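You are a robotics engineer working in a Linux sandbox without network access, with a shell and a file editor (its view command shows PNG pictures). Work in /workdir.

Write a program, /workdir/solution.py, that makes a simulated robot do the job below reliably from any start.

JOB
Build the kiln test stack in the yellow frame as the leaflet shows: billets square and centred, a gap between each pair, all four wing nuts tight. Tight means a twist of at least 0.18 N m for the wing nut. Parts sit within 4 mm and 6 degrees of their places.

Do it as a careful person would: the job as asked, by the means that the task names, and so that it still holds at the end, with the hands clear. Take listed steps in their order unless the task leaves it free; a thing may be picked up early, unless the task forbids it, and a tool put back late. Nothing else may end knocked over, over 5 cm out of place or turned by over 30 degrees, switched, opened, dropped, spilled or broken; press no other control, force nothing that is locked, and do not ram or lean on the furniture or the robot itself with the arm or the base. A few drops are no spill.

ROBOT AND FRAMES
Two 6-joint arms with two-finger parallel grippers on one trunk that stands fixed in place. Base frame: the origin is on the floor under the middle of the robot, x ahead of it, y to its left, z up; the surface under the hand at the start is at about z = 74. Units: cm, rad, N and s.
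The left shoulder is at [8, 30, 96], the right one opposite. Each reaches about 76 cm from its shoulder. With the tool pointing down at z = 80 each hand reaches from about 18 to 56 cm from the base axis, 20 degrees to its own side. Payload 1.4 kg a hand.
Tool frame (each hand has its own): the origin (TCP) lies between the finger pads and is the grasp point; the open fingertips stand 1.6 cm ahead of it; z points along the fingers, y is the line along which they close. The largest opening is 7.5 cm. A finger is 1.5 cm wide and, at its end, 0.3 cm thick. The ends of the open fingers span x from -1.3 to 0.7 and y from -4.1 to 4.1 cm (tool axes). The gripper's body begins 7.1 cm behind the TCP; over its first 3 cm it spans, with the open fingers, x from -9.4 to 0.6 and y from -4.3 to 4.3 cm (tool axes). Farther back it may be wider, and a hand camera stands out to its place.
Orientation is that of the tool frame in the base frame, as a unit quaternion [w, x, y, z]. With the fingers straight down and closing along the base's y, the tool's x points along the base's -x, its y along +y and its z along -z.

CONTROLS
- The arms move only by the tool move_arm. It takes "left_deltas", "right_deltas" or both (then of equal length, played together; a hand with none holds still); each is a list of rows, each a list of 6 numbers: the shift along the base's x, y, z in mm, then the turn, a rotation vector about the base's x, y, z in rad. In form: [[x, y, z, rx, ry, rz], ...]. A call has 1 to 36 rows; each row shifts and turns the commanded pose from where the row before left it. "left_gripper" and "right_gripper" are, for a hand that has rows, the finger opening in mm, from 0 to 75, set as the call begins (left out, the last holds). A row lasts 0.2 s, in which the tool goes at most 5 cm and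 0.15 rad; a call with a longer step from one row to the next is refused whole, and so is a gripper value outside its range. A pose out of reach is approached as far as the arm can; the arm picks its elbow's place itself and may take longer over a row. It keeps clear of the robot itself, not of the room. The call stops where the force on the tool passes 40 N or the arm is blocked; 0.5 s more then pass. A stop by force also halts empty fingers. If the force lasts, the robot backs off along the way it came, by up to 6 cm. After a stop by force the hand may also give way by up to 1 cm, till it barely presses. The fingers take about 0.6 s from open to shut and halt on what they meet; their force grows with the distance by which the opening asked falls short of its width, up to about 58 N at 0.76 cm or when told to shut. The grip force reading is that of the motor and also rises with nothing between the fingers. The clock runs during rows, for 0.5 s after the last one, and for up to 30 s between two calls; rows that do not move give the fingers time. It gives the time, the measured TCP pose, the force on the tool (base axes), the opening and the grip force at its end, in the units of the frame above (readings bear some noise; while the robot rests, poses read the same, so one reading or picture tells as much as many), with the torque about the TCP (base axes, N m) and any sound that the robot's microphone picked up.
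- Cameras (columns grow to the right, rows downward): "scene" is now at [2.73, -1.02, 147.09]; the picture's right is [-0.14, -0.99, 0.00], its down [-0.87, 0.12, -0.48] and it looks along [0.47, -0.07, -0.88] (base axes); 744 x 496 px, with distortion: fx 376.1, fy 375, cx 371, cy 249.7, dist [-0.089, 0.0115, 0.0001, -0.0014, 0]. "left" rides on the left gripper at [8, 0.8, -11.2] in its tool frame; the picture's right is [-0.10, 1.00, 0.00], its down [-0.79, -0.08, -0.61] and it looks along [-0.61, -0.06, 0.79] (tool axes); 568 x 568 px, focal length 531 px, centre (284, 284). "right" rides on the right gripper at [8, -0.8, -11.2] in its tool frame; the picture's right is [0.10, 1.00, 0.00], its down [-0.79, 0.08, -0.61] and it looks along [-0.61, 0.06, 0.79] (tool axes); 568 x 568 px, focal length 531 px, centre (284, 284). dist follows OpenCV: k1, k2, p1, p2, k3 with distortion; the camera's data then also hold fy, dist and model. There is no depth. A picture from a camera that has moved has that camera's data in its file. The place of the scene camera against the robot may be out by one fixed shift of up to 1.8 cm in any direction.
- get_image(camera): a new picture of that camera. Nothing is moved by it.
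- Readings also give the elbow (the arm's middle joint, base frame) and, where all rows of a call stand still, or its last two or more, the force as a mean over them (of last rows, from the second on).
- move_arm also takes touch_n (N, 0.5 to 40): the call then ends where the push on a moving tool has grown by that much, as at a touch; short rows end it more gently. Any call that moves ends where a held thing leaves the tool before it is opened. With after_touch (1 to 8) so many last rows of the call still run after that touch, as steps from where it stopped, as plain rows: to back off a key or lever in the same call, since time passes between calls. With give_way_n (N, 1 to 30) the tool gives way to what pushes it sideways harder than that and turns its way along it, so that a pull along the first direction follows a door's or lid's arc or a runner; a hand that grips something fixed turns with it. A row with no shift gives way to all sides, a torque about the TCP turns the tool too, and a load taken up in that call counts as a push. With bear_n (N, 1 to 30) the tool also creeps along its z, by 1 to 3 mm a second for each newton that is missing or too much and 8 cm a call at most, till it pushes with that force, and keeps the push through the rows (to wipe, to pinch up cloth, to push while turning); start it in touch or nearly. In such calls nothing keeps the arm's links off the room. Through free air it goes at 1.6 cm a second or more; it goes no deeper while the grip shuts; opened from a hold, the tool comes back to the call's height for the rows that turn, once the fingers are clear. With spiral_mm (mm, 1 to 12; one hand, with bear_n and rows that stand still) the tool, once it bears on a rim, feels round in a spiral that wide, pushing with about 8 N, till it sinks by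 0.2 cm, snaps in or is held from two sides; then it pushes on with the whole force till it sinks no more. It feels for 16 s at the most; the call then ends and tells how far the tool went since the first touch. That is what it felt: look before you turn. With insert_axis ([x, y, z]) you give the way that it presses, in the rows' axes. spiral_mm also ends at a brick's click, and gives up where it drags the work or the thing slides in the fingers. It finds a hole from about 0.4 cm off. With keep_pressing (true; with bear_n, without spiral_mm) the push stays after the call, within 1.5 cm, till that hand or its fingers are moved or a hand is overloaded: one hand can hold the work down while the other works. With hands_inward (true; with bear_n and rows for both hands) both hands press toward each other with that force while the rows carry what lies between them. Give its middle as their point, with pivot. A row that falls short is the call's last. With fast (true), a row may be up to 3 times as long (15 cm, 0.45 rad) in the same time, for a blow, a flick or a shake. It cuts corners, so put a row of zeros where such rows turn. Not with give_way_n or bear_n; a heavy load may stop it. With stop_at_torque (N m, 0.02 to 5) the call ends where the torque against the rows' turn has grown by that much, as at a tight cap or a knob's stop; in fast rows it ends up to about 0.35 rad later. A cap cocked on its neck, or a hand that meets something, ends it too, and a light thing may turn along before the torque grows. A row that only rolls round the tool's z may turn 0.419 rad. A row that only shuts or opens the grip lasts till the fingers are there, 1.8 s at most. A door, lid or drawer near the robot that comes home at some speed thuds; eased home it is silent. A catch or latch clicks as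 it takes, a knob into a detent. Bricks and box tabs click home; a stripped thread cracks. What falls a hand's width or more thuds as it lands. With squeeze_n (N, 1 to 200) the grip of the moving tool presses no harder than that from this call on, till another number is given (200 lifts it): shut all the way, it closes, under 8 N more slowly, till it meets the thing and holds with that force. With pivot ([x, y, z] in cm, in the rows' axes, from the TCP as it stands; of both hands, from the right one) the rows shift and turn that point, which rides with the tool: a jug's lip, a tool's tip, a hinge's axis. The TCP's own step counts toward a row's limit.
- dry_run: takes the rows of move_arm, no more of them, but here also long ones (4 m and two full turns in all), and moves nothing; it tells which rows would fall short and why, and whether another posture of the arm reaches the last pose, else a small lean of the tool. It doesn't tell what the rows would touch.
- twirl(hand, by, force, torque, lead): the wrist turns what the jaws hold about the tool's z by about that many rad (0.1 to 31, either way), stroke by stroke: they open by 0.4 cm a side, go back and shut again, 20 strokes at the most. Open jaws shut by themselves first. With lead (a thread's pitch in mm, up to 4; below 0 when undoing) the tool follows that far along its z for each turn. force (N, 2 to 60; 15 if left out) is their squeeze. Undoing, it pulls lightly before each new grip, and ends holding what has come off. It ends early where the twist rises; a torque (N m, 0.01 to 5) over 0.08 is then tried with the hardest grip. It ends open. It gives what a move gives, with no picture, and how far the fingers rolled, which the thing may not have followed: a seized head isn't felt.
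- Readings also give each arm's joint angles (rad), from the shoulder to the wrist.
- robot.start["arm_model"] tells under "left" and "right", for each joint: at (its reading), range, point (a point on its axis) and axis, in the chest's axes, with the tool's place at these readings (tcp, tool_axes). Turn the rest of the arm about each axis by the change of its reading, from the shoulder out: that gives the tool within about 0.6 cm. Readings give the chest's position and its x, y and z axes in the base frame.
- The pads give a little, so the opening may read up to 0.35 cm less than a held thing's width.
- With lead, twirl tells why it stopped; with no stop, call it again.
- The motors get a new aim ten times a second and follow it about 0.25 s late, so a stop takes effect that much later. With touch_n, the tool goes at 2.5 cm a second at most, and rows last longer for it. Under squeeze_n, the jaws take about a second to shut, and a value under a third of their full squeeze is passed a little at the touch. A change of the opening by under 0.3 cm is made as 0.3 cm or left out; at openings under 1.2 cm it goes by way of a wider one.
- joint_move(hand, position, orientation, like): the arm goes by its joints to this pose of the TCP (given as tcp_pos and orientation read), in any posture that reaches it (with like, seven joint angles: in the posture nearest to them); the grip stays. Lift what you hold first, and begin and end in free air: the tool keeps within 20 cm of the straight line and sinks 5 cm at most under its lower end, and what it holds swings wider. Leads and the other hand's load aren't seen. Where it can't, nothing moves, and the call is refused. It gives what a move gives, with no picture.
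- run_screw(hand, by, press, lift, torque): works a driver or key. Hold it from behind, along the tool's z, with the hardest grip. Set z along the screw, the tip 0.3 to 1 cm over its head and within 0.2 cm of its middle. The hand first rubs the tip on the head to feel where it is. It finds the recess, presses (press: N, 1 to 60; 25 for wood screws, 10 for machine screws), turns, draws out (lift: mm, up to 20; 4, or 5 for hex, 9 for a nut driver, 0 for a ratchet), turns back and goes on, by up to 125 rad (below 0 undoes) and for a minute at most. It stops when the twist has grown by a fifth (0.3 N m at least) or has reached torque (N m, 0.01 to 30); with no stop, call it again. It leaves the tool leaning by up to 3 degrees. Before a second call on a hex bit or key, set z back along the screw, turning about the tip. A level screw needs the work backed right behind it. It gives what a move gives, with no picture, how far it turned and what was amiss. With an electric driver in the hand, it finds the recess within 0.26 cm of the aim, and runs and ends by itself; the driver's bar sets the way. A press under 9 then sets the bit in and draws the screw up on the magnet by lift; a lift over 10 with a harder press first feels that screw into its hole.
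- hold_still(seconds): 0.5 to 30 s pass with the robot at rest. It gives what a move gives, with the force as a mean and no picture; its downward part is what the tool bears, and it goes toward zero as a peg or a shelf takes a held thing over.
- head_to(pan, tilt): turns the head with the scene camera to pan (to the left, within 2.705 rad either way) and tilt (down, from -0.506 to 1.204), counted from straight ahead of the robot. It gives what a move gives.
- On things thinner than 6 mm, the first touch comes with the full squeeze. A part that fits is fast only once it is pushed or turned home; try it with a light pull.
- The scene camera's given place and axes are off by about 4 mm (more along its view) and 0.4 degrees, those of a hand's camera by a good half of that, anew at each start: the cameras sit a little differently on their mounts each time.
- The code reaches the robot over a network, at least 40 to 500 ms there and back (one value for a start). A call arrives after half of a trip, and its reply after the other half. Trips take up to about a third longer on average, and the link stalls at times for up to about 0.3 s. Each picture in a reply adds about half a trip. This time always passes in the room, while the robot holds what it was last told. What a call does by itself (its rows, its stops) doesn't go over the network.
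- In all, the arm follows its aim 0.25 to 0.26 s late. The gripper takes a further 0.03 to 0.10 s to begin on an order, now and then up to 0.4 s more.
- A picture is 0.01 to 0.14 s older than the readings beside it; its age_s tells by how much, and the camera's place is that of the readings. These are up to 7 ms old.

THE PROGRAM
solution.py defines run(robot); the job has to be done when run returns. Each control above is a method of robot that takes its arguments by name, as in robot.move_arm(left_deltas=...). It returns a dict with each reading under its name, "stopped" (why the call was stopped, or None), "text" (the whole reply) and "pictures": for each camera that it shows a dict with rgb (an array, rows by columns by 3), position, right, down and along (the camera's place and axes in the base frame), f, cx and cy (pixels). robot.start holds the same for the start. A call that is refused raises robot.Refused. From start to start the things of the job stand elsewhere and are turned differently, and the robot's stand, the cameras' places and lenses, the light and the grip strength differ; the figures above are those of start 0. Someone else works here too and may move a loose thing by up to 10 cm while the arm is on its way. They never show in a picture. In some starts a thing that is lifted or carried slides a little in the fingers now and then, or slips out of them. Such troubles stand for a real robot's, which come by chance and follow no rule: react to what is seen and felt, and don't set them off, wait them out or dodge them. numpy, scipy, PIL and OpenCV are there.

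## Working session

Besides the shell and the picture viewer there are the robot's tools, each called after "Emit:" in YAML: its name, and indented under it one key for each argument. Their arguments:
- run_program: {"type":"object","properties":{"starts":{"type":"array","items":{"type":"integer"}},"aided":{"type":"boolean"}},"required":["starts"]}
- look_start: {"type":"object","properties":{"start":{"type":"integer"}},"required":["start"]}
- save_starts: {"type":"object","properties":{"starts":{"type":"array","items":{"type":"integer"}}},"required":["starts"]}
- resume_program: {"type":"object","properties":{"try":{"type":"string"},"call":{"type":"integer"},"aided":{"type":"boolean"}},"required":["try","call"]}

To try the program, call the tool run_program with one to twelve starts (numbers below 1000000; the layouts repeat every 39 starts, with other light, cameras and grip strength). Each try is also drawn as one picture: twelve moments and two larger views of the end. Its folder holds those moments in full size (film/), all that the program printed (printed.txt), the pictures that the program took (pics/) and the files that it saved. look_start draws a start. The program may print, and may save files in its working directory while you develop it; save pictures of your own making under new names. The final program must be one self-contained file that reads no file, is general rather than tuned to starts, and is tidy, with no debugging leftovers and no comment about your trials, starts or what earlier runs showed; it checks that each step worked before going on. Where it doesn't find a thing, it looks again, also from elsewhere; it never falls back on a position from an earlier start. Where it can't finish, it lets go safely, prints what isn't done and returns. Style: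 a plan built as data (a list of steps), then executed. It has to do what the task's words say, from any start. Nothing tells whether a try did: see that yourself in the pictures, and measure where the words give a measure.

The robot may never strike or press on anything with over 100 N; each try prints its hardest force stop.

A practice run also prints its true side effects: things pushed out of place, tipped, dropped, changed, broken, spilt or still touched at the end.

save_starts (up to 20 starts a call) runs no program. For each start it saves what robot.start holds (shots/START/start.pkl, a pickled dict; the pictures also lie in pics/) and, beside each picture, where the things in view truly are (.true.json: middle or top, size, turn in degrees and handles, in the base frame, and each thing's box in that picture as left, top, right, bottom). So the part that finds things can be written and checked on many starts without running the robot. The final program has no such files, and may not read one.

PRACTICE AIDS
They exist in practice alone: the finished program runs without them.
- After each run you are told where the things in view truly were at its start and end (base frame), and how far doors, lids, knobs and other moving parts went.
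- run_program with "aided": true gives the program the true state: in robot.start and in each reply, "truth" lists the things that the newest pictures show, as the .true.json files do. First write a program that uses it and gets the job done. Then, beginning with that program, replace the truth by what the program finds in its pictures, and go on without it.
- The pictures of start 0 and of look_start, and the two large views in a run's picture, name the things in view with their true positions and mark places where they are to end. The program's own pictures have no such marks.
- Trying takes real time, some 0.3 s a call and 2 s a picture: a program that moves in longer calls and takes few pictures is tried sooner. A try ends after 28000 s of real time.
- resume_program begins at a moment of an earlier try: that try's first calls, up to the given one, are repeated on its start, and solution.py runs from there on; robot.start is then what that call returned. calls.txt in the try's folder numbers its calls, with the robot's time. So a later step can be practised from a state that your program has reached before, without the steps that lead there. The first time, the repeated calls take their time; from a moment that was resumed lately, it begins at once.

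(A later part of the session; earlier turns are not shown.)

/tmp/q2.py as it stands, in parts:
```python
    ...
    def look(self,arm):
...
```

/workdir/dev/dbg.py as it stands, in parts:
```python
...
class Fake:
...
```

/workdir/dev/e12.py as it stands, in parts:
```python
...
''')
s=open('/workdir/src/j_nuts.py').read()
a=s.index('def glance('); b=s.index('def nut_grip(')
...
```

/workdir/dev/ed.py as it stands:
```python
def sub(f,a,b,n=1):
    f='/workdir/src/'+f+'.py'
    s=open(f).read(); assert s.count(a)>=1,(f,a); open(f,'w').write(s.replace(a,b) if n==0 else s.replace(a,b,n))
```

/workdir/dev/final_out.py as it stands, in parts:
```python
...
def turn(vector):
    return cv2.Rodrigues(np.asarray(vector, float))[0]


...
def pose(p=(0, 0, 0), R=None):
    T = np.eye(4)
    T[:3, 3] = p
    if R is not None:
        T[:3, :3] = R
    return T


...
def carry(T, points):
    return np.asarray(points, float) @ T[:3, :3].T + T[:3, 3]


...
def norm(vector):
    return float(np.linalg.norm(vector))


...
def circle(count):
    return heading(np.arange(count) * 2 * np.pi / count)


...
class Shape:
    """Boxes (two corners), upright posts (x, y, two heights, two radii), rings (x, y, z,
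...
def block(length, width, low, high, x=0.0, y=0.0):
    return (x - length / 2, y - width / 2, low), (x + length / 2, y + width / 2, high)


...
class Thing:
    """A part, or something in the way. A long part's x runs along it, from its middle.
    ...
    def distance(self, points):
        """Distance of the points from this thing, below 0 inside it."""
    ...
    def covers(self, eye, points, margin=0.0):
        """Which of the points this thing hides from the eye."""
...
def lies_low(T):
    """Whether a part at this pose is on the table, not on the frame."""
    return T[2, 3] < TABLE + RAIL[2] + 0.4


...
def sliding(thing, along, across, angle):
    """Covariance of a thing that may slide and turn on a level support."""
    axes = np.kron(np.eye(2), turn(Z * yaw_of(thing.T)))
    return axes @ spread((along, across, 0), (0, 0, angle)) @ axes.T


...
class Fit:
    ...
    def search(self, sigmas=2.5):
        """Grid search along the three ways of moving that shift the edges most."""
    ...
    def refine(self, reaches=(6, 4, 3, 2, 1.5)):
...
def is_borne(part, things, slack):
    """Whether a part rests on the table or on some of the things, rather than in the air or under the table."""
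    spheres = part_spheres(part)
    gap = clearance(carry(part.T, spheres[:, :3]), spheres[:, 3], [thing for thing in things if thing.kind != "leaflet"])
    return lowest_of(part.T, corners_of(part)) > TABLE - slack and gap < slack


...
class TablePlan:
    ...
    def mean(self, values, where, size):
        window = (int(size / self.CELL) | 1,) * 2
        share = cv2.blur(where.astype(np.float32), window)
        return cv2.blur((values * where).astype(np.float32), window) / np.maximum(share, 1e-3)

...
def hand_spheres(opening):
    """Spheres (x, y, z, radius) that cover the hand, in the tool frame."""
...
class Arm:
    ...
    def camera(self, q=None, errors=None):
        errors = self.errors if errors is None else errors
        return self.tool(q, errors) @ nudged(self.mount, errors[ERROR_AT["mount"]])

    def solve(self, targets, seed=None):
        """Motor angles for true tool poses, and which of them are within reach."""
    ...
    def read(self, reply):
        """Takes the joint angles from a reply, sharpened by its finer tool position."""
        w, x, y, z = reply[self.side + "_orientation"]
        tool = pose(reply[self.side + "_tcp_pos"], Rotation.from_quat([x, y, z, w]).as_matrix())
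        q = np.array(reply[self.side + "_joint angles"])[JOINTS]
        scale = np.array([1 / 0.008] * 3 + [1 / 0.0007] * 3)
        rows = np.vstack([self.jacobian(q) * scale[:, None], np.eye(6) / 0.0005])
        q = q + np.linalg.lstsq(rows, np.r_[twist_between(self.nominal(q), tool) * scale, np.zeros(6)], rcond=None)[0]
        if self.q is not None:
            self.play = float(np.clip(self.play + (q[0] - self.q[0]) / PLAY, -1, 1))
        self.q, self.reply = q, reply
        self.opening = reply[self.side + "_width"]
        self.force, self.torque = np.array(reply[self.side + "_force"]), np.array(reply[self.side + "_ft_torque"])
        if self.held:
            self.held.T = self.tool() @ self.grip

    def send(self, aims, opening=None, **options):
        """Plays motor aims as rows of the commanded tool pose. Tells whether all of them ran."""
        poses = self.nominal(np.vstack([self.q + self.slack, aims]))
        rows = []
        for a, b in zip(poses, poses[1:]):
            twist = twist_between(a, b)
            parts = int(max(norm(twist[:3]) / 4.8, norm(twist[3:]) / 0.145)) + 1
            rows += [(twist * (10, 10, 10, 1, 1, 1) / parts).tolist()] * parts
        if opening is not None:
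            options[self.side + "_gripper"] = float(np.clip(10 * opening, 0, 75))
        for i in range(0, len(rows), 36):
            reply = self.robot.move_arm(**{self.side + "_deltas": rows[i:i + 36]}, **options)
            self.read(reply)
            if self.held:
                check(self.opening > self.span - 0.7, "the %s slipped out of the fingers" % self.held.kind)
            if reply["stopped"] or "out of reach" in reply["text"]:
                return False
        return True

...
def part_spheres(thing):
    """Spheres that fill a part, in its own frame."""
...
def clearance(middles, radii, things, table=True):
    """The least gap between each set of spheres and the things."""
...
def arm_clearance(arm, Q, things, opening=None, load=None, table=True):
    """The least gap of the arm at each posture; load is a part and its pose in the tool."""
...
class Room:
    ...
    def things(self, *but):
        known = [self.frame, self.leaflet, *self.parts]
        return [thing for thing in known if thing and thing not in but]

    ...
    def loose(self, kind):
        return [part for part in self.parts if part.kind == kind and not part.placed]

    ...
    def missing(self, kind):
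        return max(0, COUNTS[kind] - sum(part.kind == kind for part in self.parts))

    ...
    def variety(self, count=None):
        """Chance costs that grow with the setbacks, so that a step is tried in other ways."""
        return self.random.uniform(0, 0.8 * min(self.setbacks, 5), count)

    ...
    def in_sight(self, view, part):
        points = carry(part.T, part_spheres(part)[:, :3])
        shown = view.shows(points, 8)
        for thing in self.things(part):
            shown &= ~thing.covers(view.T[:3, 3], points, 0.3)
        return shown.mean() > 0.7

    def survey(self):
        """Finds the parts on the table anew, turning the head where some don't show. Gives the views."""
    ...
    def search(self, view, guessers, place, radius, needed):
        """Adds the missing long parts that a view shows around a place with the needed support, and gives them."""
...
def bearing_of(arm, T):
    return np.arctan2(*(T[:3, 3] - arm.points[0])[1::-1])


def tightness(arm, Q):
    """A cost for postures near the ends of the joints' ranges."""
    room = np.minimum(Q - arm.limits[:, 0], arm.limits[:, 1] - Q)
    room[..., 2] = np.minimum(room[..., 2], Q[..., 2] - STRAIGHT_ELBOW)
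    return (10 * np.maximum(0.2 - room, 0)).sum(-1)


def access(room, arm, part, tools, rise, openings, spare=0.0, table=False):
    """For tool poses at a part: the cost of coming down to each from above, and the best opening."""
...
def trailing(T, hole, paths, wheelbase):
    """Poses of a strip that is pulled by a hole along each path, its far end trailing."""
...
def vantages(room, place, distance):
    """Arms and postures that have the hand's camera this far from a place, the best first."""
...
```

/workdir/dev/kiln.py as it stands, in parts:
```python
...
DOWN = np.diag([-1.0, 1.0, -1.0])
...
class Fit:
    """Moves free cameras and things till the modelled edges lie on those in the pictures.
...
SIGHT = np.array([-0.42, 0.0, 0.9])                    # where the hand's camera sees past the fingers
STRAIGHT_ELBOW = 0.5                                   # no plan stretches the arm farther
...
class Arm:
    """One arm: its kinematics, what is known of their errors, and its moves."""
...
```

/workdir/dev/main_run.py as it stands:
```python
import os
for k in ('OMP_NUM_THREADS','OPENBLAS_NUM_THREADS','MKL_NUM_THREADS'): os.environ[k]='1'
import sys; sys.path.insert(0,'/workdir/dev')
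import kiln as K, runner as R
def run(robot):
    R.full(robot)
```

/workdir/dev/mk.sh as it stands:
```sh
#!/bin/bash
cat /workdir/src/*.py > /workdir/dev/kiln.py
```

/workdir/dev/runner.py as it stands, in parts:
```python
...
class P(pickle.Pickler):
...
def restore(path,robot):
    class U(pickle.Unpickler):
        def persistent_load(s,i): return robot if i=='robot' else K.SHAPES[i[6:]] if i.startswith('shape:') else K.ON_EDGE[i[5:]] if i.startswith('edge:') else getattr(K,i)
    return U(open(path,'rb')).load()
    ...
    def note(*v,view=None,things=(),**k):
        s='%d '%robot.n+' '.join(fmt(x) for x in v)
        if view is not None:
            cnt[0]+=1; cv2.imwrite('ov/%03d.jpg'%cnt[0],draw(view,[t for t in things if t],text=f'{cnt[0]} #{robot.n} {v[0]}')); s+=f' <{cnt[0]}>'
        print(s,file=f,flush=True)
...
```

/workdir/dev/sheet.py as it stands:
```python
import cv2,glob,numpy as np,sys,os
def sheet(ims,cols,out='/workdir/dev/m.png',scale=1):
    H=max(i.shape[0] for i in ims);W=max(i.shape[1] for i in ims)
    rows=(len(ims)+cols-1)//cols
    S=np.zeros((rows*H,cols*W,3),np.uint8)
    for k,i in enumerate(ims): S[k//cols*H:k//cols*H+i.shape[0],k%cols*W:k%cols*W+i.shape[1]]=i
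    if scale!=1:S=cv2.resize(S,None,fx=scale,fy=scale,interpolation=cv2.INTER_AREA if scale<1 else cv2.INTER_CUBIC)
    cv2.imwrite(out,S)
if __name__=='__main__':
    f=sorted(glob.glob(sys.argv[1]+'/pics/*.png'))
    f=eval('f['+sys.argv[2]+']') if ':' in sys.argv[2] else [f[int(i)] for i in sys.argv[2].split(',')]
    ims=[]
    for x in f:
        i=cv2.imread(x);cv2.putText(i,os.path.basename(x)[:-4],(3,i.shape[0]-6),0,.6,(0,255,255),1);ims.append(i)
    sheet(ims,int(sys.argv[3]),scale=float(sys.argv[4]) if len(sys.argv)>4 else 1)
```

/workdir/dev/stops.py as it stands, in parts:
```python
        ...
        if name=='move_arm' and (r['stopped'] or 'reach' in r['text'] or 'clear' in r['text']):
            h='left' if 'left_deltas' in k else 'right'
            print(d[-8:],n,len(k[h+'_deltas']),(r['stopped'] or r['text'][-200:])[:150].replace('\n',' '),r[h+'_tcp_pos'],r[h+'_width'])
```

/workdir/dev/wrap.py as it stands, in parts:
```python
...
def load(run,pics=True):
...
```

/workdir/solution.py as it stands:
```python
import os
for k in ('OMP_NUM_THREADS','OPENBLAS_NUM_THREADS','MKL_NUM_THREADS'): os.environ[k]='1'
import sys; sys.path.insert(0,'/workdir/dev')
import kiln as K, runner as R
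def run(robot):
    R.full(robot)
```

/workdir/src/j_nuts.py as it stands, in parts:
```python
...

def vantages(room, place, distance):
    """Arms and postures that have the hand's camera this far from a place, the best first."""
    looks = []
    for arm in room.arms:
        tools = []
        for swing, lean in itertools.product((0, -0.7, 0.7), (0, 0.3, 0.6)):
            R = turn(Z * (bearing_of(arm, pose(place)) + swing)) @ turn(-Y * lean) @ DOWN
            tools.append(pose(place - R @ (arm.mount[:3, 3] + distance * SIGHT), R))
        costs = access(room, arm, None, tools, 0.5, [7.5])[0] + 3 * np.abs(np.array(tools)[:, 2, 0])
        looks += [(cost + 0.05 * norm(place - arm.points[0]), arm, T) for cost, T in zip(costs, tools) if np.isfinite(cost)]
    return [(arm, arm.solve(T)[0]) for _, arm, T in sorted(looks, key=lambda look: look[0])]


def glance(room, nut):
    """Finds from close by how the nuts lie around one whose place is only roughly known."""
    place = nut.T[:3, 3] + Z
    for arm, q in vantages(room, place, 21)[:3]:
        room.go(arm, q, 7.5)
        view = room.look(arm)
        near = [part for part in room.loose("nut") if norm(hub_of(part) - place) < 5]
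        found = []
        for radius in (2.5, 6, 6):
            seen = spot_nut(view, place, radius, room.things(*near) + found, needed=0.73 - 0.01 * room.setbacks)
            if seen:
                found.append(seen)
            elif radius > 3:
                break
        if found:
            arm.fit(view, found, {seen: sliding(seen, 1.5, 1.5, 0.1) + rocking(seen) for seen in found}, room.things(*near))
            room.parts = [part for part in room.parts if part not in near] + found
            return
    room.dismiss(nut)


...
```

```bash
cd /workdir/dev; cat > /tmp/e.py <<'EOF'
from ed import sub
sub('g_scene', '''            on_table = self.table.on_table(carry(part.T, [(-9, 0, 0), (0, 0, 0), (9, 0, 0)]), -1 if support > 0.78 else 2).sum() >= 2
''', '''            margin = np.array([-1, 1.2]) if support > 0.78 else 2       # a dark gap beside the table looks like a bar
            on_table = self.table.on_table(carry(part.T, [(-9, 0, 0), (0, 0, 0), (9, 0, 0)]), margin).sum() >= 2
''')
sub('d_finding', '''def is_borne(part, things, slack):
    """Whether a part rests on the table or on some of the things, rather than in the air or under the table."""
    spheres = part_spheres(part)
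    gap = clearance(carry(part.T, spheres[:, :3]), spheres[:, 3], [thing for thing in things if thing.kind != "leaflet"])
''', '''def is_borne(part, things, slack, tilt=np.pi / 2):
    """Whether a part rests on some of the things, or on the table with no more than this tilt."""
    spheres, level = part_spheres(part), np.abs(part.T[2, 1:3]).max() > np.cos(tilt)
    gap = clearance(carry(part.T, spheres[:, :3]), spheres[:, 3], [thing for thing in things if thing.kind != "leaflet"], level)
''')
sub('d_finding', "is_borne(guess, known, 0.7)", "is_borne(guess, known, 0.7, 0.35)")
sub('j_nuts', '''    """Arms and postures that have the hand's camera this far from a place, the best first."""
    looks = []
    for arm in room.arms:
        tools = []
        for swing, lean in itertools.product((0, -0.7, 0.7), (0, 0.3, 0.6)):
            R = turn(Z * (bearing_of(arm, pose(place)) + swing)) @ turn(-Y * lean) @ DOWN
            tools.append(pose(place - R @ (arm.mount[:3, 3] + distance * SIGHT), R))
        costs = access(room, arm, None, tools, 0.5, [7.5])[0] + 3 * np.abs(np.array(tools)[:, 2, 0])
        looks += [(cost + 0.05 * norm(place - arm.points[0]), arm, T) for cost, T in zip(costs, tools) if np.isfinite(cost)]
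    return [(arm, arm.solve(T)[0]) for _, arm, T in sorted(looks, key=lambda look: look[0])]
''', '''    """Arms and postures that have the hand's camera about this far from a place, the best first."""
    looks, around = [], np.r_[place[:2], place[2] + 1] + np.vstack([0.04 * distance * circle(4), 0.15 * distance * circle(8)])
    stack = [room.frame] + [part for part in room.parts if part.placed]
    for arm, farther in itertools.product(room.arms, (0, 4)):
        tools = []
        for swing, lean in itertools.product((0, -0.7, 0.7), (0, 0.3, 0.6)):
            R = turn(Z * (bearing_of(arm, pose(place)) + swing)) @ turn(-Y * lean) @ DOWN
            tools.append(pose(place - R @ (arm.mount[:3, 3] + (distance + farther) * SIGHT), R))
        Q, reached = arm.solve(tools)
        usable = reached & (Q[:, 2] > STRAIGHT_ELBOW) & (arm_clearance(arm, Q, room.things(), 7.5) > 1.2)
        for q, T in zip(Q[usable], np.array(tools)[usable]):
            hidden = np.any([thing.covers(carry(T, arm.mount[:3, 3]), around) for thing in stack], 0).mean()
            cost = tightness(arm, q) + 3 * abs(T[2, 0]) + 0.05 * norm(place - arm.points[0]) + 0.6 * farther + 10 * hidden
            looks.append((cost + room.variety(), arm, q))
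    return [(arm, q) for _, arm, q in sorted(looks, key=lambda look: look[0])]
''')
sub('f_room', '''# The robot's platform and mast, with the distance that its controller keeps from them.
BODY = Thing("body", pose(), Shape(boxes=[((-11, -45.5, 76), (17.05, 45.5, 89.6)), ((-9, -8, 80), (7, 8, 160))]))
''', '''# The robot's platform, mast and shoulders, with the distance that its controller keeps from them.
BODY = Thing("body", pose(), Shape(boxes=[((-11, -45.5, 76), (17.05, 45.5, 89.6)), ((-9, -8, 80), (7, 8, 160))]
                                   + [block(10.8, 9, 89, 99, 8, side * 30) for side in (-1, 1)]))
''')
sub('i_nearer', '''    part.T = trailing(part.T, drag.hole, (start + drag.path)[None], 18)[0, -1]
''', '''    unmoved, part.T = Thing(part.kind, part.T), trailing(part.T, drag.hole, (start + drag.path)[None], 18)[0, -1]
''')
sub('i_nearer', '''    room.survey()


def bring_nearer''', '''    view = room.survey()[0]
    if room.missing(part.kind) and not room.in_sight(view, unmoved, 0.95):      # the fingertips may have slipped out of the hole
        room.parts.append(unmoved)


def bring_nearer''')
sub('g_scene', '''    def in_sight(self, view, part):
''', '''    def in_sight(self, view, part, share=0.7):
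''')
sub('g_scene', '''        return shown.mean() > 0.7
''', '''        return shown.mean() > share

    def is_kept(self, view, part):
        """Whether a part stays known as it is: it is on the stack, or hidden, or shows where it was."""
        if not (part.fallen or lies_low(part.T)) or not self.in_sight(view, part):
            return True
        if part.fallen or part.kind == "nut" or self.in_sight(view, part, 0.99):
            return False
        support = Fit([view], [part], {part: sliding(part, 0.5, 0.4, 0.03)}, self.things(), spacing=3).search().refine().support()[0]
        note("kept", part.kind, support, part.T[:2, 3])
        return support > 0.75
''')
sub('g_scene', '''[part for part in self.parts if not ((part.fallen or lies_low(part.T)) and self.in_sight(view, part))]''', '''[part for part in self.parts if self.is_kept(view, part)]''')
EOF
PYTHONPATH=.:$PYTHONPATH python /tmp/e.py; cd ..; bash dev/mk.sh; cd dev; cat > /tmp/q.py <<'EOF'
from dbg import *
import runner as R, glob, os, re
from wrap import *
import time
# body check at the recorded stops
for run,ns in (('046_start250',(523,529,538)),('045_start264',(57,))):
    st,calls=load(run); arms={s:K.Arm(Fake(st),s) for s in ('left','right')}
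    for n,name,args,reply,t in calls:
        if n in ns:
            s='left' if 'left_deltas' in args else 'right'; a=arms[s]; a.read(reply)
            tx=reply['text']; print(run,n,reply[s+'_tcp_pos'],K.clearance(*a.spheres(a.q[None],K.hand_spheres(a.opening),true=False),[K.BODY],False),tx[tx.find('hand out'):][:140].split('\n')[0])
# how near do ordinary calls come to the shoulder boxes
S=K.Thing('s',pose(),K.Shape(boxes=K.BODY.shape.boxes[2:]))
for d in sorted(glob.glob('/workdir/runs/04[56]_start*')):
    st,calls=load(os.path.basename(d)); arms={s:K.Arm(Fake(st),s) for s in ('left','right')}; Q={'left':[],'right':[]}
    for n,name,args,reply,t in calls:
        if name=='move_arm' and isinstance(reply,dict) and 'out of reach' not in reply['text']:
            s='left' if 'left_deltas' in args else 'right'; Q[s].append(np.array(reply[s+'_joint angles'])[K.JOINTS])
    print(min(K.clearance(*arms[s].spheres(np.array(Q[s]),K.hand_spheres(7.5),true=False),[S],False).min() for s in Q).round(1),end=' ')
print()
room=R.restore('/workdir/runs/046_start249/ck_14.pkl',None)
for place,d in (((65,-12,74.9),33),((66.7,-16.4,74),34),((66.7,-2.4,74),34),((41.5,-60.3,75),21),((54.9,26.9,75),21),((40.5,-16.4,74.6),27),((56.9,-16.4,74.6),27),((48.7,-16.4,87),27),((20.6,29,75),21),((37,-16,75),21),((61,-16,75),21)):
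    t=time.time(); V=K.vantages(room,np.array(place),d); print(place,len(V),[(a.side[0],a.camera(q)[:3,3].round(0)) for a,q in V[:3]],round(time.time()-t,2))
EOF
PYTHONPATH=.:$PYTHONPATH python /tmp/q.py
```

```text
046_start250 523 [22.67, 30.85, 83.33] [-0.14] hand out of reach, approached as far as the arm can: row 19 (row 19: the arm would meet the robot's body; short by 0.4 cm and 0.017 rad)
046_start250 529 [22.79, 31.48, 83.94] [-0.28] hand out of reach, approached as far as the arm can: row 19 (row 19: the arm would meet the robot's body; short by 0.9 cm and 0.052 rad)
046_start250 538 [22.85, 31.7, 84.16] [-0.16] hand out of reach, approached as far as the arm can: row 19 (row 19: the arm would meet the robot's body; short by 1.2 cm and 0.07 rad)
045_start264 57 [17.2, -30.0, 94.49] [2.5] hand out of reach, approached as far as the arm can: row 19 (row 19: the arm would meet the robot's body; short by 0.8 cm and 0.052 rad)
3.0 3.0 0.8 3.0 3.0 3.0 3.0 0.6 3.0 3.0 3.0 -0.8 3.0 3.0 3.0 2.4 3.0 3.0 3.0 3.0 3.0 -0.3 2.7 3.0 
(65, -12, 74.9) 3 [('r', array([ 53., -30.,  99.])), ('r', array([ 51., -33., 102.])), ('r', array([ 41., -19., 102.]))] 0.04
(66.7, -16.4, 74) 3 [('r', array([ 51., -36., 102.])), ('r', array([ 47., -42.,  93.])), ('r', array([ 42., -22., 102.]))] 0.04
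(66.7, -2.4, 74) 7 [('r', array([39.,  6., 91.])), ('l', array([41., 11., 91.])), ('l', array([56., 24., 91.]))] 0.04
(41.5, -60.3, 75) 18 [('r', array([ 35., -54.,  94.])), ('r', array([ 40., -52.,  94.])), ('r', array([ 33., -60.,  94.]))] 0.03
(54.9, 26.9, 75) 18 [('l', array([49., 33., 94.])), ('l', array([48., 22., 94.])), ('l', array([46., 27., 94.]))] 0.03
(40.5, -16.4, 74.6) 10 [('l', array([ 23., -12.,  94.])), ('r', array([ 24., -23.,  94.])), ('r', array([ 28., -21., 102.]))] 0.03
(56.9, -16.4, 74.6) 1 [('l', array([53.,  9., 90.]))] 0.04
(48.7, -16.4, 87) 17 [('r', array([ 32., -22., 107.])), ('r', array([ 32.,  -9., 107.])), ('r', array([ 39., -32., 107.]))] 0.04
(20.6, 29, 75) 0 [] 0.03
(37, -16, 75) 5 [('r', array([ 32., -25.,  97.])), ('r', array([ 22., -23.,  93.])), ('r', array([ 21., -11.,  93.]))] 0.03
(61, -16, 75) 0 [] 0.04
```

```bash
cd /workdir/dev; cat > /tmp/q.py <<'EOF'
from dbg import *
import runner as R, glob, os, re
from wrap import *
S=K.Thing('s',pose(),K.Shape(boxes=K.BODY.shape.boxes[2:]))
for d in sorted(glob.glob('/workdir/runs/04[3-6]_start*')):
    st,calls=load(os.path.basename(d)); arms={s:K.Arm(Fake(st),s) for s in ('left','right')}
    for n,name,args,reply,t in calls:
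        if name=='move_arm' and isinstance(reply,dict):
            s='left' if 'left_deltas' in args else 'right'; q=np.array(reply[s+'_joint angles'])[K.JOINTS]; tx=reply['text']
            if reply[s+'_tcp_pos'][0]<30 and abs(reply[s+'_tcp_pos'][1])<45 or 'out of reach' in tx:
                m,r=arms[s].spheres(q[None],K.hand_spheres(reply[s+'_width']),true=False); g=S.distance(m[0])-r
                if g.min()<0.5 or "robot's body" in tx: print(os.path.basename(d),n,reply[s+'_tcp_pos'],q.round(2),g.min().round(2),m[0,g.argmin()].round(1),r[g.argmin()],tx[tx.find('(row'):][:90].split('\n')[0] if 'out of reach' in tx else '')
EOF
PYTHONPATH=.:$PYTHONPATH python /tmp/q.py | head -40
```

```text
043_start208 155 [29.45, 24.34, 76.91] [0.24 0.21 2.55 0.12 1.63 0.19] 4.22 [19.  25.2 86.5] 1.9 (row 5: the arm would meet the robot's body; short by 0.6 cm and 0.0 rad)
043_start211 369 [29.96, 11.06, 77.76] [0.69 0.35 2.31 0.23 1.75 0.56] 11.9 [ 22.2  16.6 109.6] 4.5 (row 4: the arm would meet the robot's body; short by 0.7 cm and 0.017 rad)
043_start211 378 [29.84, 11.16, 77.59] [0.69 0.35 2.3  0.23 1.75 0.56] 11.95 [ 22.3  16.5 109.5] 4.5 (row 4: the arm would meet the robot's body; short by 0.6 cm and 0.0 rad)
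043_start211 596 [23.07, 30.36, 83.33] [-0.02 -0.04  2.48  0.69  1.57  0.02] 0.08 [15.4 30.5 95.3] 1.9 (row 19: the arm would meet the robot's body; short by 1.1 cm and 0.052 rad)
043_start211 597 [23.06, 30.36, 83.33] [-0.02 -0.04  2.48  0.69  1.57  0.02] 0.06 [15.4 30.5 95.3] 1.9 
043_start211 598 [23.06, 30.36, 83.33] [-0.02 -0.04  2.48  0.69  1.57  0.02] 0.06 [15.4 30.5 95.3] 1.9 
043_start211 599 [22.94, 30.34, 87.41] [-0.02 -0.15  2.4   0.88  1.57  0.02] -0.15 [15.1 30.5 99.3] 1.9 
045_start264 57 [17.2, -30.0, 94.49] [-0.05 -0.49  2.33  1.27  1.55  0.04] 2.48 [ 16.8 -34.9  99. ] 0.9 (row 19: the arm would meet the robot's body; short by 0.8 cm and 0.052 rad)
045_start264 456 [22.21, 36.83, 82.73] [-0.36 -0.04  2.51  0.62  1.61  0.  ] -0.75 [14.5 34.  94.4] 1.9 
046_start250 523 [22.67, 30.85, 83.33] [-0.03 -0.04  2.49  0.7   1.58 -0.07] -0.11 [15.2 30.6 95.4] 1.9 (row 19: the arm would meet the robot's body; short by 0.4 cm and 0.017 rad)
046_start250 524 [22.66, 30.85, 83.33] [-0.03 -0.04  2.49  0.7   1.58 -0.07] -0.11 [15.2 30.6 95.4] 1.9 
046_start250 525 [22.66, 30.85, 83.33] [-0.03 -0.04  2.49  0.7   1.58 -0.07] -0.16 [15.1 30.6 95.4] 1.9 
046_start250 526 [22.73, 30.84, 87.45] [-0.03 -0.15  2.39  0.89  1.58 -0.08] -0.2 [15.  30.7 99.4] 1.9 
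046_start250 529 [22.79, 31.48, 83.94] [-0.05 -0.07  2.48  0.71  1.59 -0.07] -0.23 [15.1 30.9 95.8] 1.9 (row 19: the arm would meet the robot's body; short by 0.9 cm and 0.052 rad)
046_start250 530 [22.78, 31.48, 83.94] [-0.05 -0.07  2.48  0.71  1.59 -0.07] -0.26 [15.  30.9 95.8] 1.9 
046_start250 531 [22.78, 31.48, 83.94] [-0.05 -0.07  2.48  0.71  1.59 -0.07] -0.26 [15.  30.9 95.8] 1.9 
046_start250 532 [22.79, 31.44, 88.01] [-0.05 -0.16  2.38  0.91  1.59 -0.07] -0.05 [15.  30.8 99.9] 1.9 
046_start250 538 [22.85, 31.7, 84.16] [-0.07 -0.07  2.48  0.73  1.59 -0.06] -0.16 [15.1 31.9 96.1] 1.9 (row 19: the arm would meet the robot's body; short by 1.2 cm and 0.07 rad)
046_start250 539 [22.84, 31.7, 84.15] [-0.07 -0.07  2.48  0.73  1.59 -0.06] -0.16 [15.1 31.9 96.1] 1.9 
046_start250 540 [22.84, 31.7, 84.15] [-0.07 -0.07  2.48  0.73  1.59 -0.06] -0.16 [15.1 31.9 96.1] 1.9 
046_start250 541 [22.76, 31.73, 88.1] [-0.07 -0.17  2.38  0.91  1.59 -0.06] -0.03 [ 15.   31.9 100. ] 1.9 
046_start250 544 [22.13, 28.74, 82.86] [-0.04 -0.09  2.56  0.66  1.59  0.52] 0.1 [15.3 24.9 94.7] 1.9 
```

```bash
cd /workdir/dev; cat > /tmp/e.py <<'EOF'
from ed import sub
sub('f_room', "block(10.8, 9, 89, 99, 8, side * 30)", "block(10.8, 4.5, 89, 104, 8, side * 30)")
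import re
s=open('/workdir/src/j_nuts.py').read()
a=s.index('def vantages'); b=s.index('def glance')
s=s[:a]+'''def vantages(room, place, distance):
    """Arms and postures that have the hand's camera about this far from a place, with a clear sight of it. The best first."""
    around = place + Z + distance * np.vstack([0.04 * circle(4), 0.15 * circle(8)])
    stack = [room.frame] + [part for part in room.parts if part.placed]
    looks = []
    for arm, farther in itertools.product(room.arms, (0, 4, 8)):
        bearing = bearing_of(arm, pose(place))
        turns = [turn(Z * (bearing + swing)) @ turn(-Y * lean) @ DOWN for swing in (0, -0.7, 0.7) for lean in (0, 0.3, 0.6)]
        tools = [pose(place - R @ (arm.mount[:3, 3] + (distance + farther) * SIGHT), R) for R in turns]
        Q, reached = arm.solve(tools)
        for T, q, within_reach, gap in zip(tools, Q, reached, arm_clearance(arm, Q, room.things(), 7.5)):
            if within_reach and q[2] > STRAIGHT_ELBOW and gap > 0.5:
                hidden = np.any([thing.covers(carry(T, arm.mount[:3, 3]), around) for thing in stack], 0).mean()
                cost = tightness(arm, q) + 3 * abs(T[2, 0]) + 0.05 * norm(place - arm.points[0]) + 0.6 * farther
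                looks.append((cost + 10 * hidden + 5 * max(1.5 - gap, 0) + room.variety(), arm, q))
    return [(arm, q) for _, arm, q in sorted(looks, key=lambda look: look[0])]


'''+s[b:]
open('/workdir/src/j_nuts.py','w').write(s)
EOF
PYTHONPATH=.:$PYTHONPATH python /tmp/e.py; cd ..; bash dev/mk.sh; cd dev; cat > /tmp/q.py <<'EOF'
from dbg import *
import runner as R, glob, os, re, time
room=R.restore('/workdir/runs/046_start249/ck_14.pkl',None)
for place,d in (((65,-12,74.9),33),((66.7,-16.4,74),34),((66.7,-2.4,74),34),((41.5,-60.3,75),21),((54.9,26.9,75),21),((40.5,-16.4,74.6),27),((56.9,-16.4,74.6),27),((48.7,-16.4,87),27),((20.6,29,75),21),((19,29,75),21),((19,10,75),21),((37,-16,75),21),((61,-16,75),21),((61,-26,75),21)):
    t=time.time(); V=K.vantages(room,np.array(place),d); print(place,len(V),[(a.side[0],a.camera(q)[:3,3].round(0)) for a,q in V[:3]],round(time.time()-t,2))
# every nut of every recent run has a vantage?
for d in sorted(glob.glob('/workdir/runs/04[3-6]_start*')):
    try: room=R.restore(d+'/ck_15.pkl',None)
    except Exception: continue
    out=[]
    for n in room.loose('nut'):
        p=n.T[:3,3]+Z; V=K.vantages(room,p,21)
        dist=norm(V[0][0].camera(V[0][1])[:3,3]-p) if V else 0
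        if len(V)<3 or dist>23: out.append((p[:2].round(0),len(V),round(dist)))
    if out: print(os.path.basename(d),out)
EOF
PYTHONPATH=.:$PYTHONPATH python /tmp/q.py
```

```text
(65, -12, 74.9) 11 [('r', array([ 53., -30.,  99.])), ('r', array([ 51., -33., 102.])), ('r', array([ 41., -19., 102.]))] 0.06
(66.7, -16.4, 74) 9 [('r', array([ 51., -36., 102.])), ('r', array([ 47., -42.,  93.])), ('r', array([ 42., -22., 102.]))] 0.06
(66.7, -2.4, 74) 14 [('r', array([39.,  6., 91.])), ('l', array([41., 11., 91.])), ('l', array([56., 24., 91.]))] 0.06
(41.5, -60.3, 75) 27 [('r', array([ 35., -54.,  94.])), ('r', array([ 40., -52.,  94.])), ('r', array([ 33., -60.,  94.]))] 0.05
(54.9, 26.9, 75) 27 [('l', array([49., 33., 94.])), ('l', array([48., 22., 94.])), ('l', array([46., 27., 94.]))] 0.05
(40.5, -16.4, 74.6) 25 [('l', array([ 23., -12.,  94.])), ('r', array([ 24., -23.,  94.])), ('r', array([ 28., -21., 102.]))] 0.05
(56.9, -16.4, 74.6) 7 [('l', array([53.,  9., 90.])), ('l', array([53., 13., 92.])), ('r', array([ 34., -22., 100.]))] 0.06
(48.7, -16.4, 87) 26 [('r', array([ 32., -22., 107.])), ('r', array([ 32.,  -9., 107.])), ('r', array([ 39., -32., 107.]))] 0.06
(20.6, 29, 75) 1 [('r', array([31.,  7., 89.]))] 0.05
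(19, 29, 75) 0 [] 0.05
(19, 10, 75) 0 [] 0.03
(37, -16, 75) 18 [('r', array([ 32., -25.,  97.])), ('r', array([ 22., -23.,  93.])), ('l', array([ 21., -12.,  93.]))] 0.05
(61, -16, 75) 0 [] 0.05
(61, -26, 75) 2 [('r', array([ 43., -43.,  89.])), ('r', array([ 47., -39.,  96.]))] 0.05
046_start244 [(array([20.,  7.]), 0, 0)]
```

```bash
cd /workdir/dev; cat > /tmp/e.py <<'EOF'
s=open('/workdir/src/j_nuts.py').read()
a=s.index('def vantages'); b=s.index('def glance')
s=s[:a]+'''def vantages(room, place, distance):
    """Arms and postures that have the hand's camera about this far from a place, with a clear sight of it. The best first."""
    around = place + Z + distance * np.vstack([0.04 * circle(4), 0.15 * circle(8)])
    stack = [room.frame] + [part for part in room.parts if part.placed]
    ways = list(itertools.product((0, -0.7, 0.7, -1.3, 1.3), (0, 0.3, 0.6), (0, 4, 8)))
    looks = []
    for arm in room.arms:
        tools = []
        for swing, lean, farther in ways:
            R = turn(Z * (bearing_of(arm, pose(place)) + swing)) @ turn(-Y * lean) @ DOWN
            tools.append(pose(place - R @ (arm.mount[:3, 3] + (distance + farther) * SIGHT), R))
        Q, reached = arm.solve(tools)
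        gaps = clearance(*arm.spheres(Q, hand_spheres(7.5)), room.things())
        usable = reached & (Q[:, 2] > STRAIGHT_ELBOW) & (gaps > 0.6) & (arm_clearance(arm, Q, [], 7.5) > 0)
        for i in np.flatnonzero(usable):
            swing, lean, farther = ways[i]
            hidden = np.any([thing.covers(carry(tools[i], arm.mount[:3, 3]), around) for thing in stack], 0).mean()
            cost = tightness(arm, Q[i]) + 0.3 * swing ** 2 + 3 * lean + 0.6 * farther + 0.05 * norm(place - arm.points[0])
            looks.append((cost + 10 * hidden + 5 * max(1.5 - gaps[i], 0) + room.variety(), arm, Q[i]))
    return [(arm, q) for _, arm, q in sorted(looks, key=lambda look: look[0])]


'''+s[b:]
open('/workdir/src/j_nuts.py','w').write(s)
EOF
PYTHONPATH=.:$PYTHONPATH python /tmp/e.py; cd ..; bash dev/mk.sh; cd dev; PYTHONPATH=.:$PYTHONPATH python /tmp/q.py
```

```text
(65, -12, 74.9) 11 [('r', array([ 53., -30.,  99.])), ('r', array([ 51., -33., 102.])), ('r', array([ 41., -19., 102.]))] 0.05
(66.7, -16.4, 74) 9 [('r', array([ 51., -36., 102.])), ('r', array([ 42., -22., 102.])), ('r', array([ 47., -42.,  93.]))] 0.04
(66.7, -2.4, 74) 14 [('l', array([41., 11., 91.])), ('r', array([39.,  6., 91.])), ('l', array([56., 24., 91.]))] 0.04
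(41.5, -60.3, 75) 45 [('r', array([ 35., -54.,  94.])), ('r', array([ 40., -52.,  94.])), ('r', array([ 33., -60.,  94.]))] 0.05
(54.9, 26.9, 75) 45 [('l', array([49., 33., 94.])), ('l', array([48., 22., 94.])), ('l', array([46., 27., 94.]))] 0.05
(40.5, -16.4, 74.6) 39 [('l', array([ 23., -12.,  94.])), ('r', array([ 24., -23.,  94.])), ('r', array([ 28., -21., 102.]))] 0.05
(56.9, -16.4, 74.6) 10 [('r', array([ 56., -43.,  90.])), ('l', array([53.,  9., 90.])), ('l', array([53., 13., 92.]))] 0.04
(48.7, -16.4, 87) 28 [('r', array([ 32., -22., 107.])), ('r', array([ 32.,  -9., 107.])), ('r', array([ 39., -32., 107.]))] 0.05
(20.6, 29, 75) 1 [('r', array([31.,  7., 89.]))] 0.03
(19, 29, 75) 1 [('r', array([30.,  7., 89.]))] 0.03
(19, 10, 75) 5 [('r', array([37., -2., 87.])), ('l', array([32., 24., 96.])), ('l', array([33., 26., 88.]))] 0.02
(37, -16, 75) 22 [('r', array([ 32., -25.,  97.])), ('r', array([ 22., -23.,  93.])), ('l', array([ 21., -12.,  93.]))] 0.04
(61, -16, 75) 0 [] 0.04
(61, -26, 75) 6 [('r', array([ 57., -47.,  87.])), ('r', array([ 58., -42.,  93.])), ('r', array([ 56., -50.,  89.]))] 0.04
046_start244 [(array([20.,  7.]), 5, 25)]
```

```bash
cd /workdir; for r in 043 044 045 046; do ls -ld --time-style=+%H:%M runs/${r}_start* | awk '{print $6}' | sort | sed -n '1p;$p' | tr '\n' ' '; stat -c '%y' runs/${r}_start*/solution.py | sort | head -1; done; nproc; df -h /workdir | tail -1; python dev/final.py; cmp solution.py dev/main_run.py
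```

```text
15:12 15:30 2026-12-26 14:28:31.898882383 +0000
16:34 16:55 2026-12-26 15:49:02.402974706 +0000
17:56 18:18 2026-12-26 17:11:14.334448856 +0000
19:30 19:58 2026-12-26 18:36:54.905264396 +0000
2
/dev/vda        252G   69G   13G  85% /
unused in get_ready {'kind'}
unused in clear_hands {'kind'}
unused in outline {'step', 'eye'}
unused globals set()
unused attrs set()
unused methods set()
2700 lines; longest 163 ; >140: 5 ; >130: 26
```

```bash
cd /workdir; du -sh runs shots 2>/dev/null; du -sh runs/046_start249/*| sort -h | tail -4; awk 'length>130 {print FILENAME": "FNR": "length}' dev/final_out.py | wc -l; awk 'length>130' dev/final_out.py
```

```text
66G	runs
508M	shots
37M	runs/046_start249/ck_7.pkl
37M	runs/046_start249/ck_8.pkl
37M	runs/046_start249/ck_9.pkl
119M	runs/046_start249/pics
26
    ends = carry(part.T, list(itertools.product(np.array([-1, 1]) * (length - PAINT / 2), np.linspace(-0.8, 0.8, 9) * width, [height])))
    return size ** 2 * (sliding(part, 1.0, 0.5, 0.06) + np.outer(ray, ray) * 2.5 ** 2 + spinning(part, 0.24, 0) + spinning(part, 0.13, 1))
        for (score, x, y, yaw), shape in itertools.product(candidates(view, kind, top, area, count, YAWS, 1 / 3, paper), (SHAPES[kind], ON_EDGE[kind])):
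            if score > 0.25 and not any(other.kind == kind and norm(np.subtract(*view.project(np.array([other.T[:3, 3], part.T[:3, 3]])))) < 6 for other in known):
            areas = np.abs((normals @ turns * rays).sum(2)) / np.linalg.norm(rays, axis=2) ** 3 * norm(part.T[:3, 3] - view.T[:3, 3]) ** 2
        guess, cameras = Thing(part.kind, flat(*part.T[:3, 3], yaw_of(part.T)) @ pose(R=turn(X * roll)), shape), [view.T for view in views]
        covered = cv2.dilate(view.covered_by(known), np.ones((5, 5), np.uint8)) | cv2.dilate(view.hidden, np.ones((7, 7), np.uint8))
        supports[sheet] = Fit([view], [sheet], {sheet: spread((0.5, 1.2, 0), (0, 0.02, 0.03))}, [frame], spacing=3).best(2, 0.85).support()[0]
            steps = [np.linalg.lstsq(np.vstack([rows * chosen, np.eye(6)]), np.r_[error, np.zeros(6)], rcond=None)[0] for chosen in JOINT_SETS]
    stops += random.normal((0, -0.6, 0, -0.5, 0, 0), (0.6, 0.7, 0.8, 0.7, 0.3, 0.6), (500, 6)) * random.uniform(0.1, 0.7, (500, 1))
        pairs = [(stop, other) for other in arriving[:4]] if leaves else [(other, stop) for other in leaving[:4]] if arrives else []
        support = Fit([view], [part], {part: sliding(part, 0.5, 0.4, 0.03)}, self.things(), spacing=3).search().refine().support()[0]
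            return self.nuts_at([(score * (1 + 2 * any(norm(place - old) < 1.5 for old in known)), place) for score, place in spots])
        Q = Q[reached & (Q[:, 2] > STRAIGHT_ELBOW) & (arm_clearance(arm, Q, self.things()) > 2.9) & (arm.tool(Q)[:, 0, 3] > 20)][:40]
    costs = np.array([access(room, arm, part, goal @ way @ grips, rise, [width_of(part) + 0.8])[0] for way in (pose(), HALF_TURN)])
            total = onward + costs[i] + grip_costs[i] + access(room, arm, part, spots @ grips[i], HOVER, [width_of(part) + 1.7])[0]
            onward = np.minimum(onward, costs[i] + access(room, arm, part, spots @ grips[i], HOVER, [width_of(part) + 1.7], 0.12)[0])
        Rs = np.array([turn(Z * (bearing + swing)) @ turn(-Y * POKES[int(i)][0]) @ DOWN @ turn(Z * POKES[int(i)][1]) for swing, i in leans])
        scores = 0.3 * np.maximum(stretch(arm, outcomes[:, :, -1], usual).mean(0), 43) + 5 * short + 0.03 * np.abs(legs).sum((1, 2))
    costs = access(room, arm, nut, [datum(nut) @ way @ nut_grip(pitch) for way, pitch, _ in options], HOVER, [NUT_OPENING], 0.12)[0]
    stand = {arm: [(finals[arm][i][0], LEANS[i]) for i in best_of(np.array([cost for cost, _ in finals[arm]]), 2)] for arm in room.arms}
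    spots = np.vstack([room.random.normal((x, y, 0), (2, 2, 9), (40, 3)), room.random.uniform((25, y - 40, -4), (55, y + 40, 4), (160, 3))])
                onward = np.minimum(onward, cost + access(room, arm, nut, rests @ way @ nut_grip(pitch), HOVER, [NUT_OPENING], 0.2)[0])
        check(self.swing(start, 0.135, opening=WIDE, wait=int(self.arm.opening < NUT_OPENING)), "the fingers caught on the wing nut")
        self.nut.T = flat(x, y, z - THREAD_PITCH * (before - self.facing()) / (2 * np.pi), self.facing() + self.by_ends() * np.pi / 2)
        Q, reached = arm.solve([[raised(hub_grip(nut.T[:3, 3], facing, pitch), up) for up in (BAR_TOP - nut.T[2, 3], 3)] for facing in facings])
```

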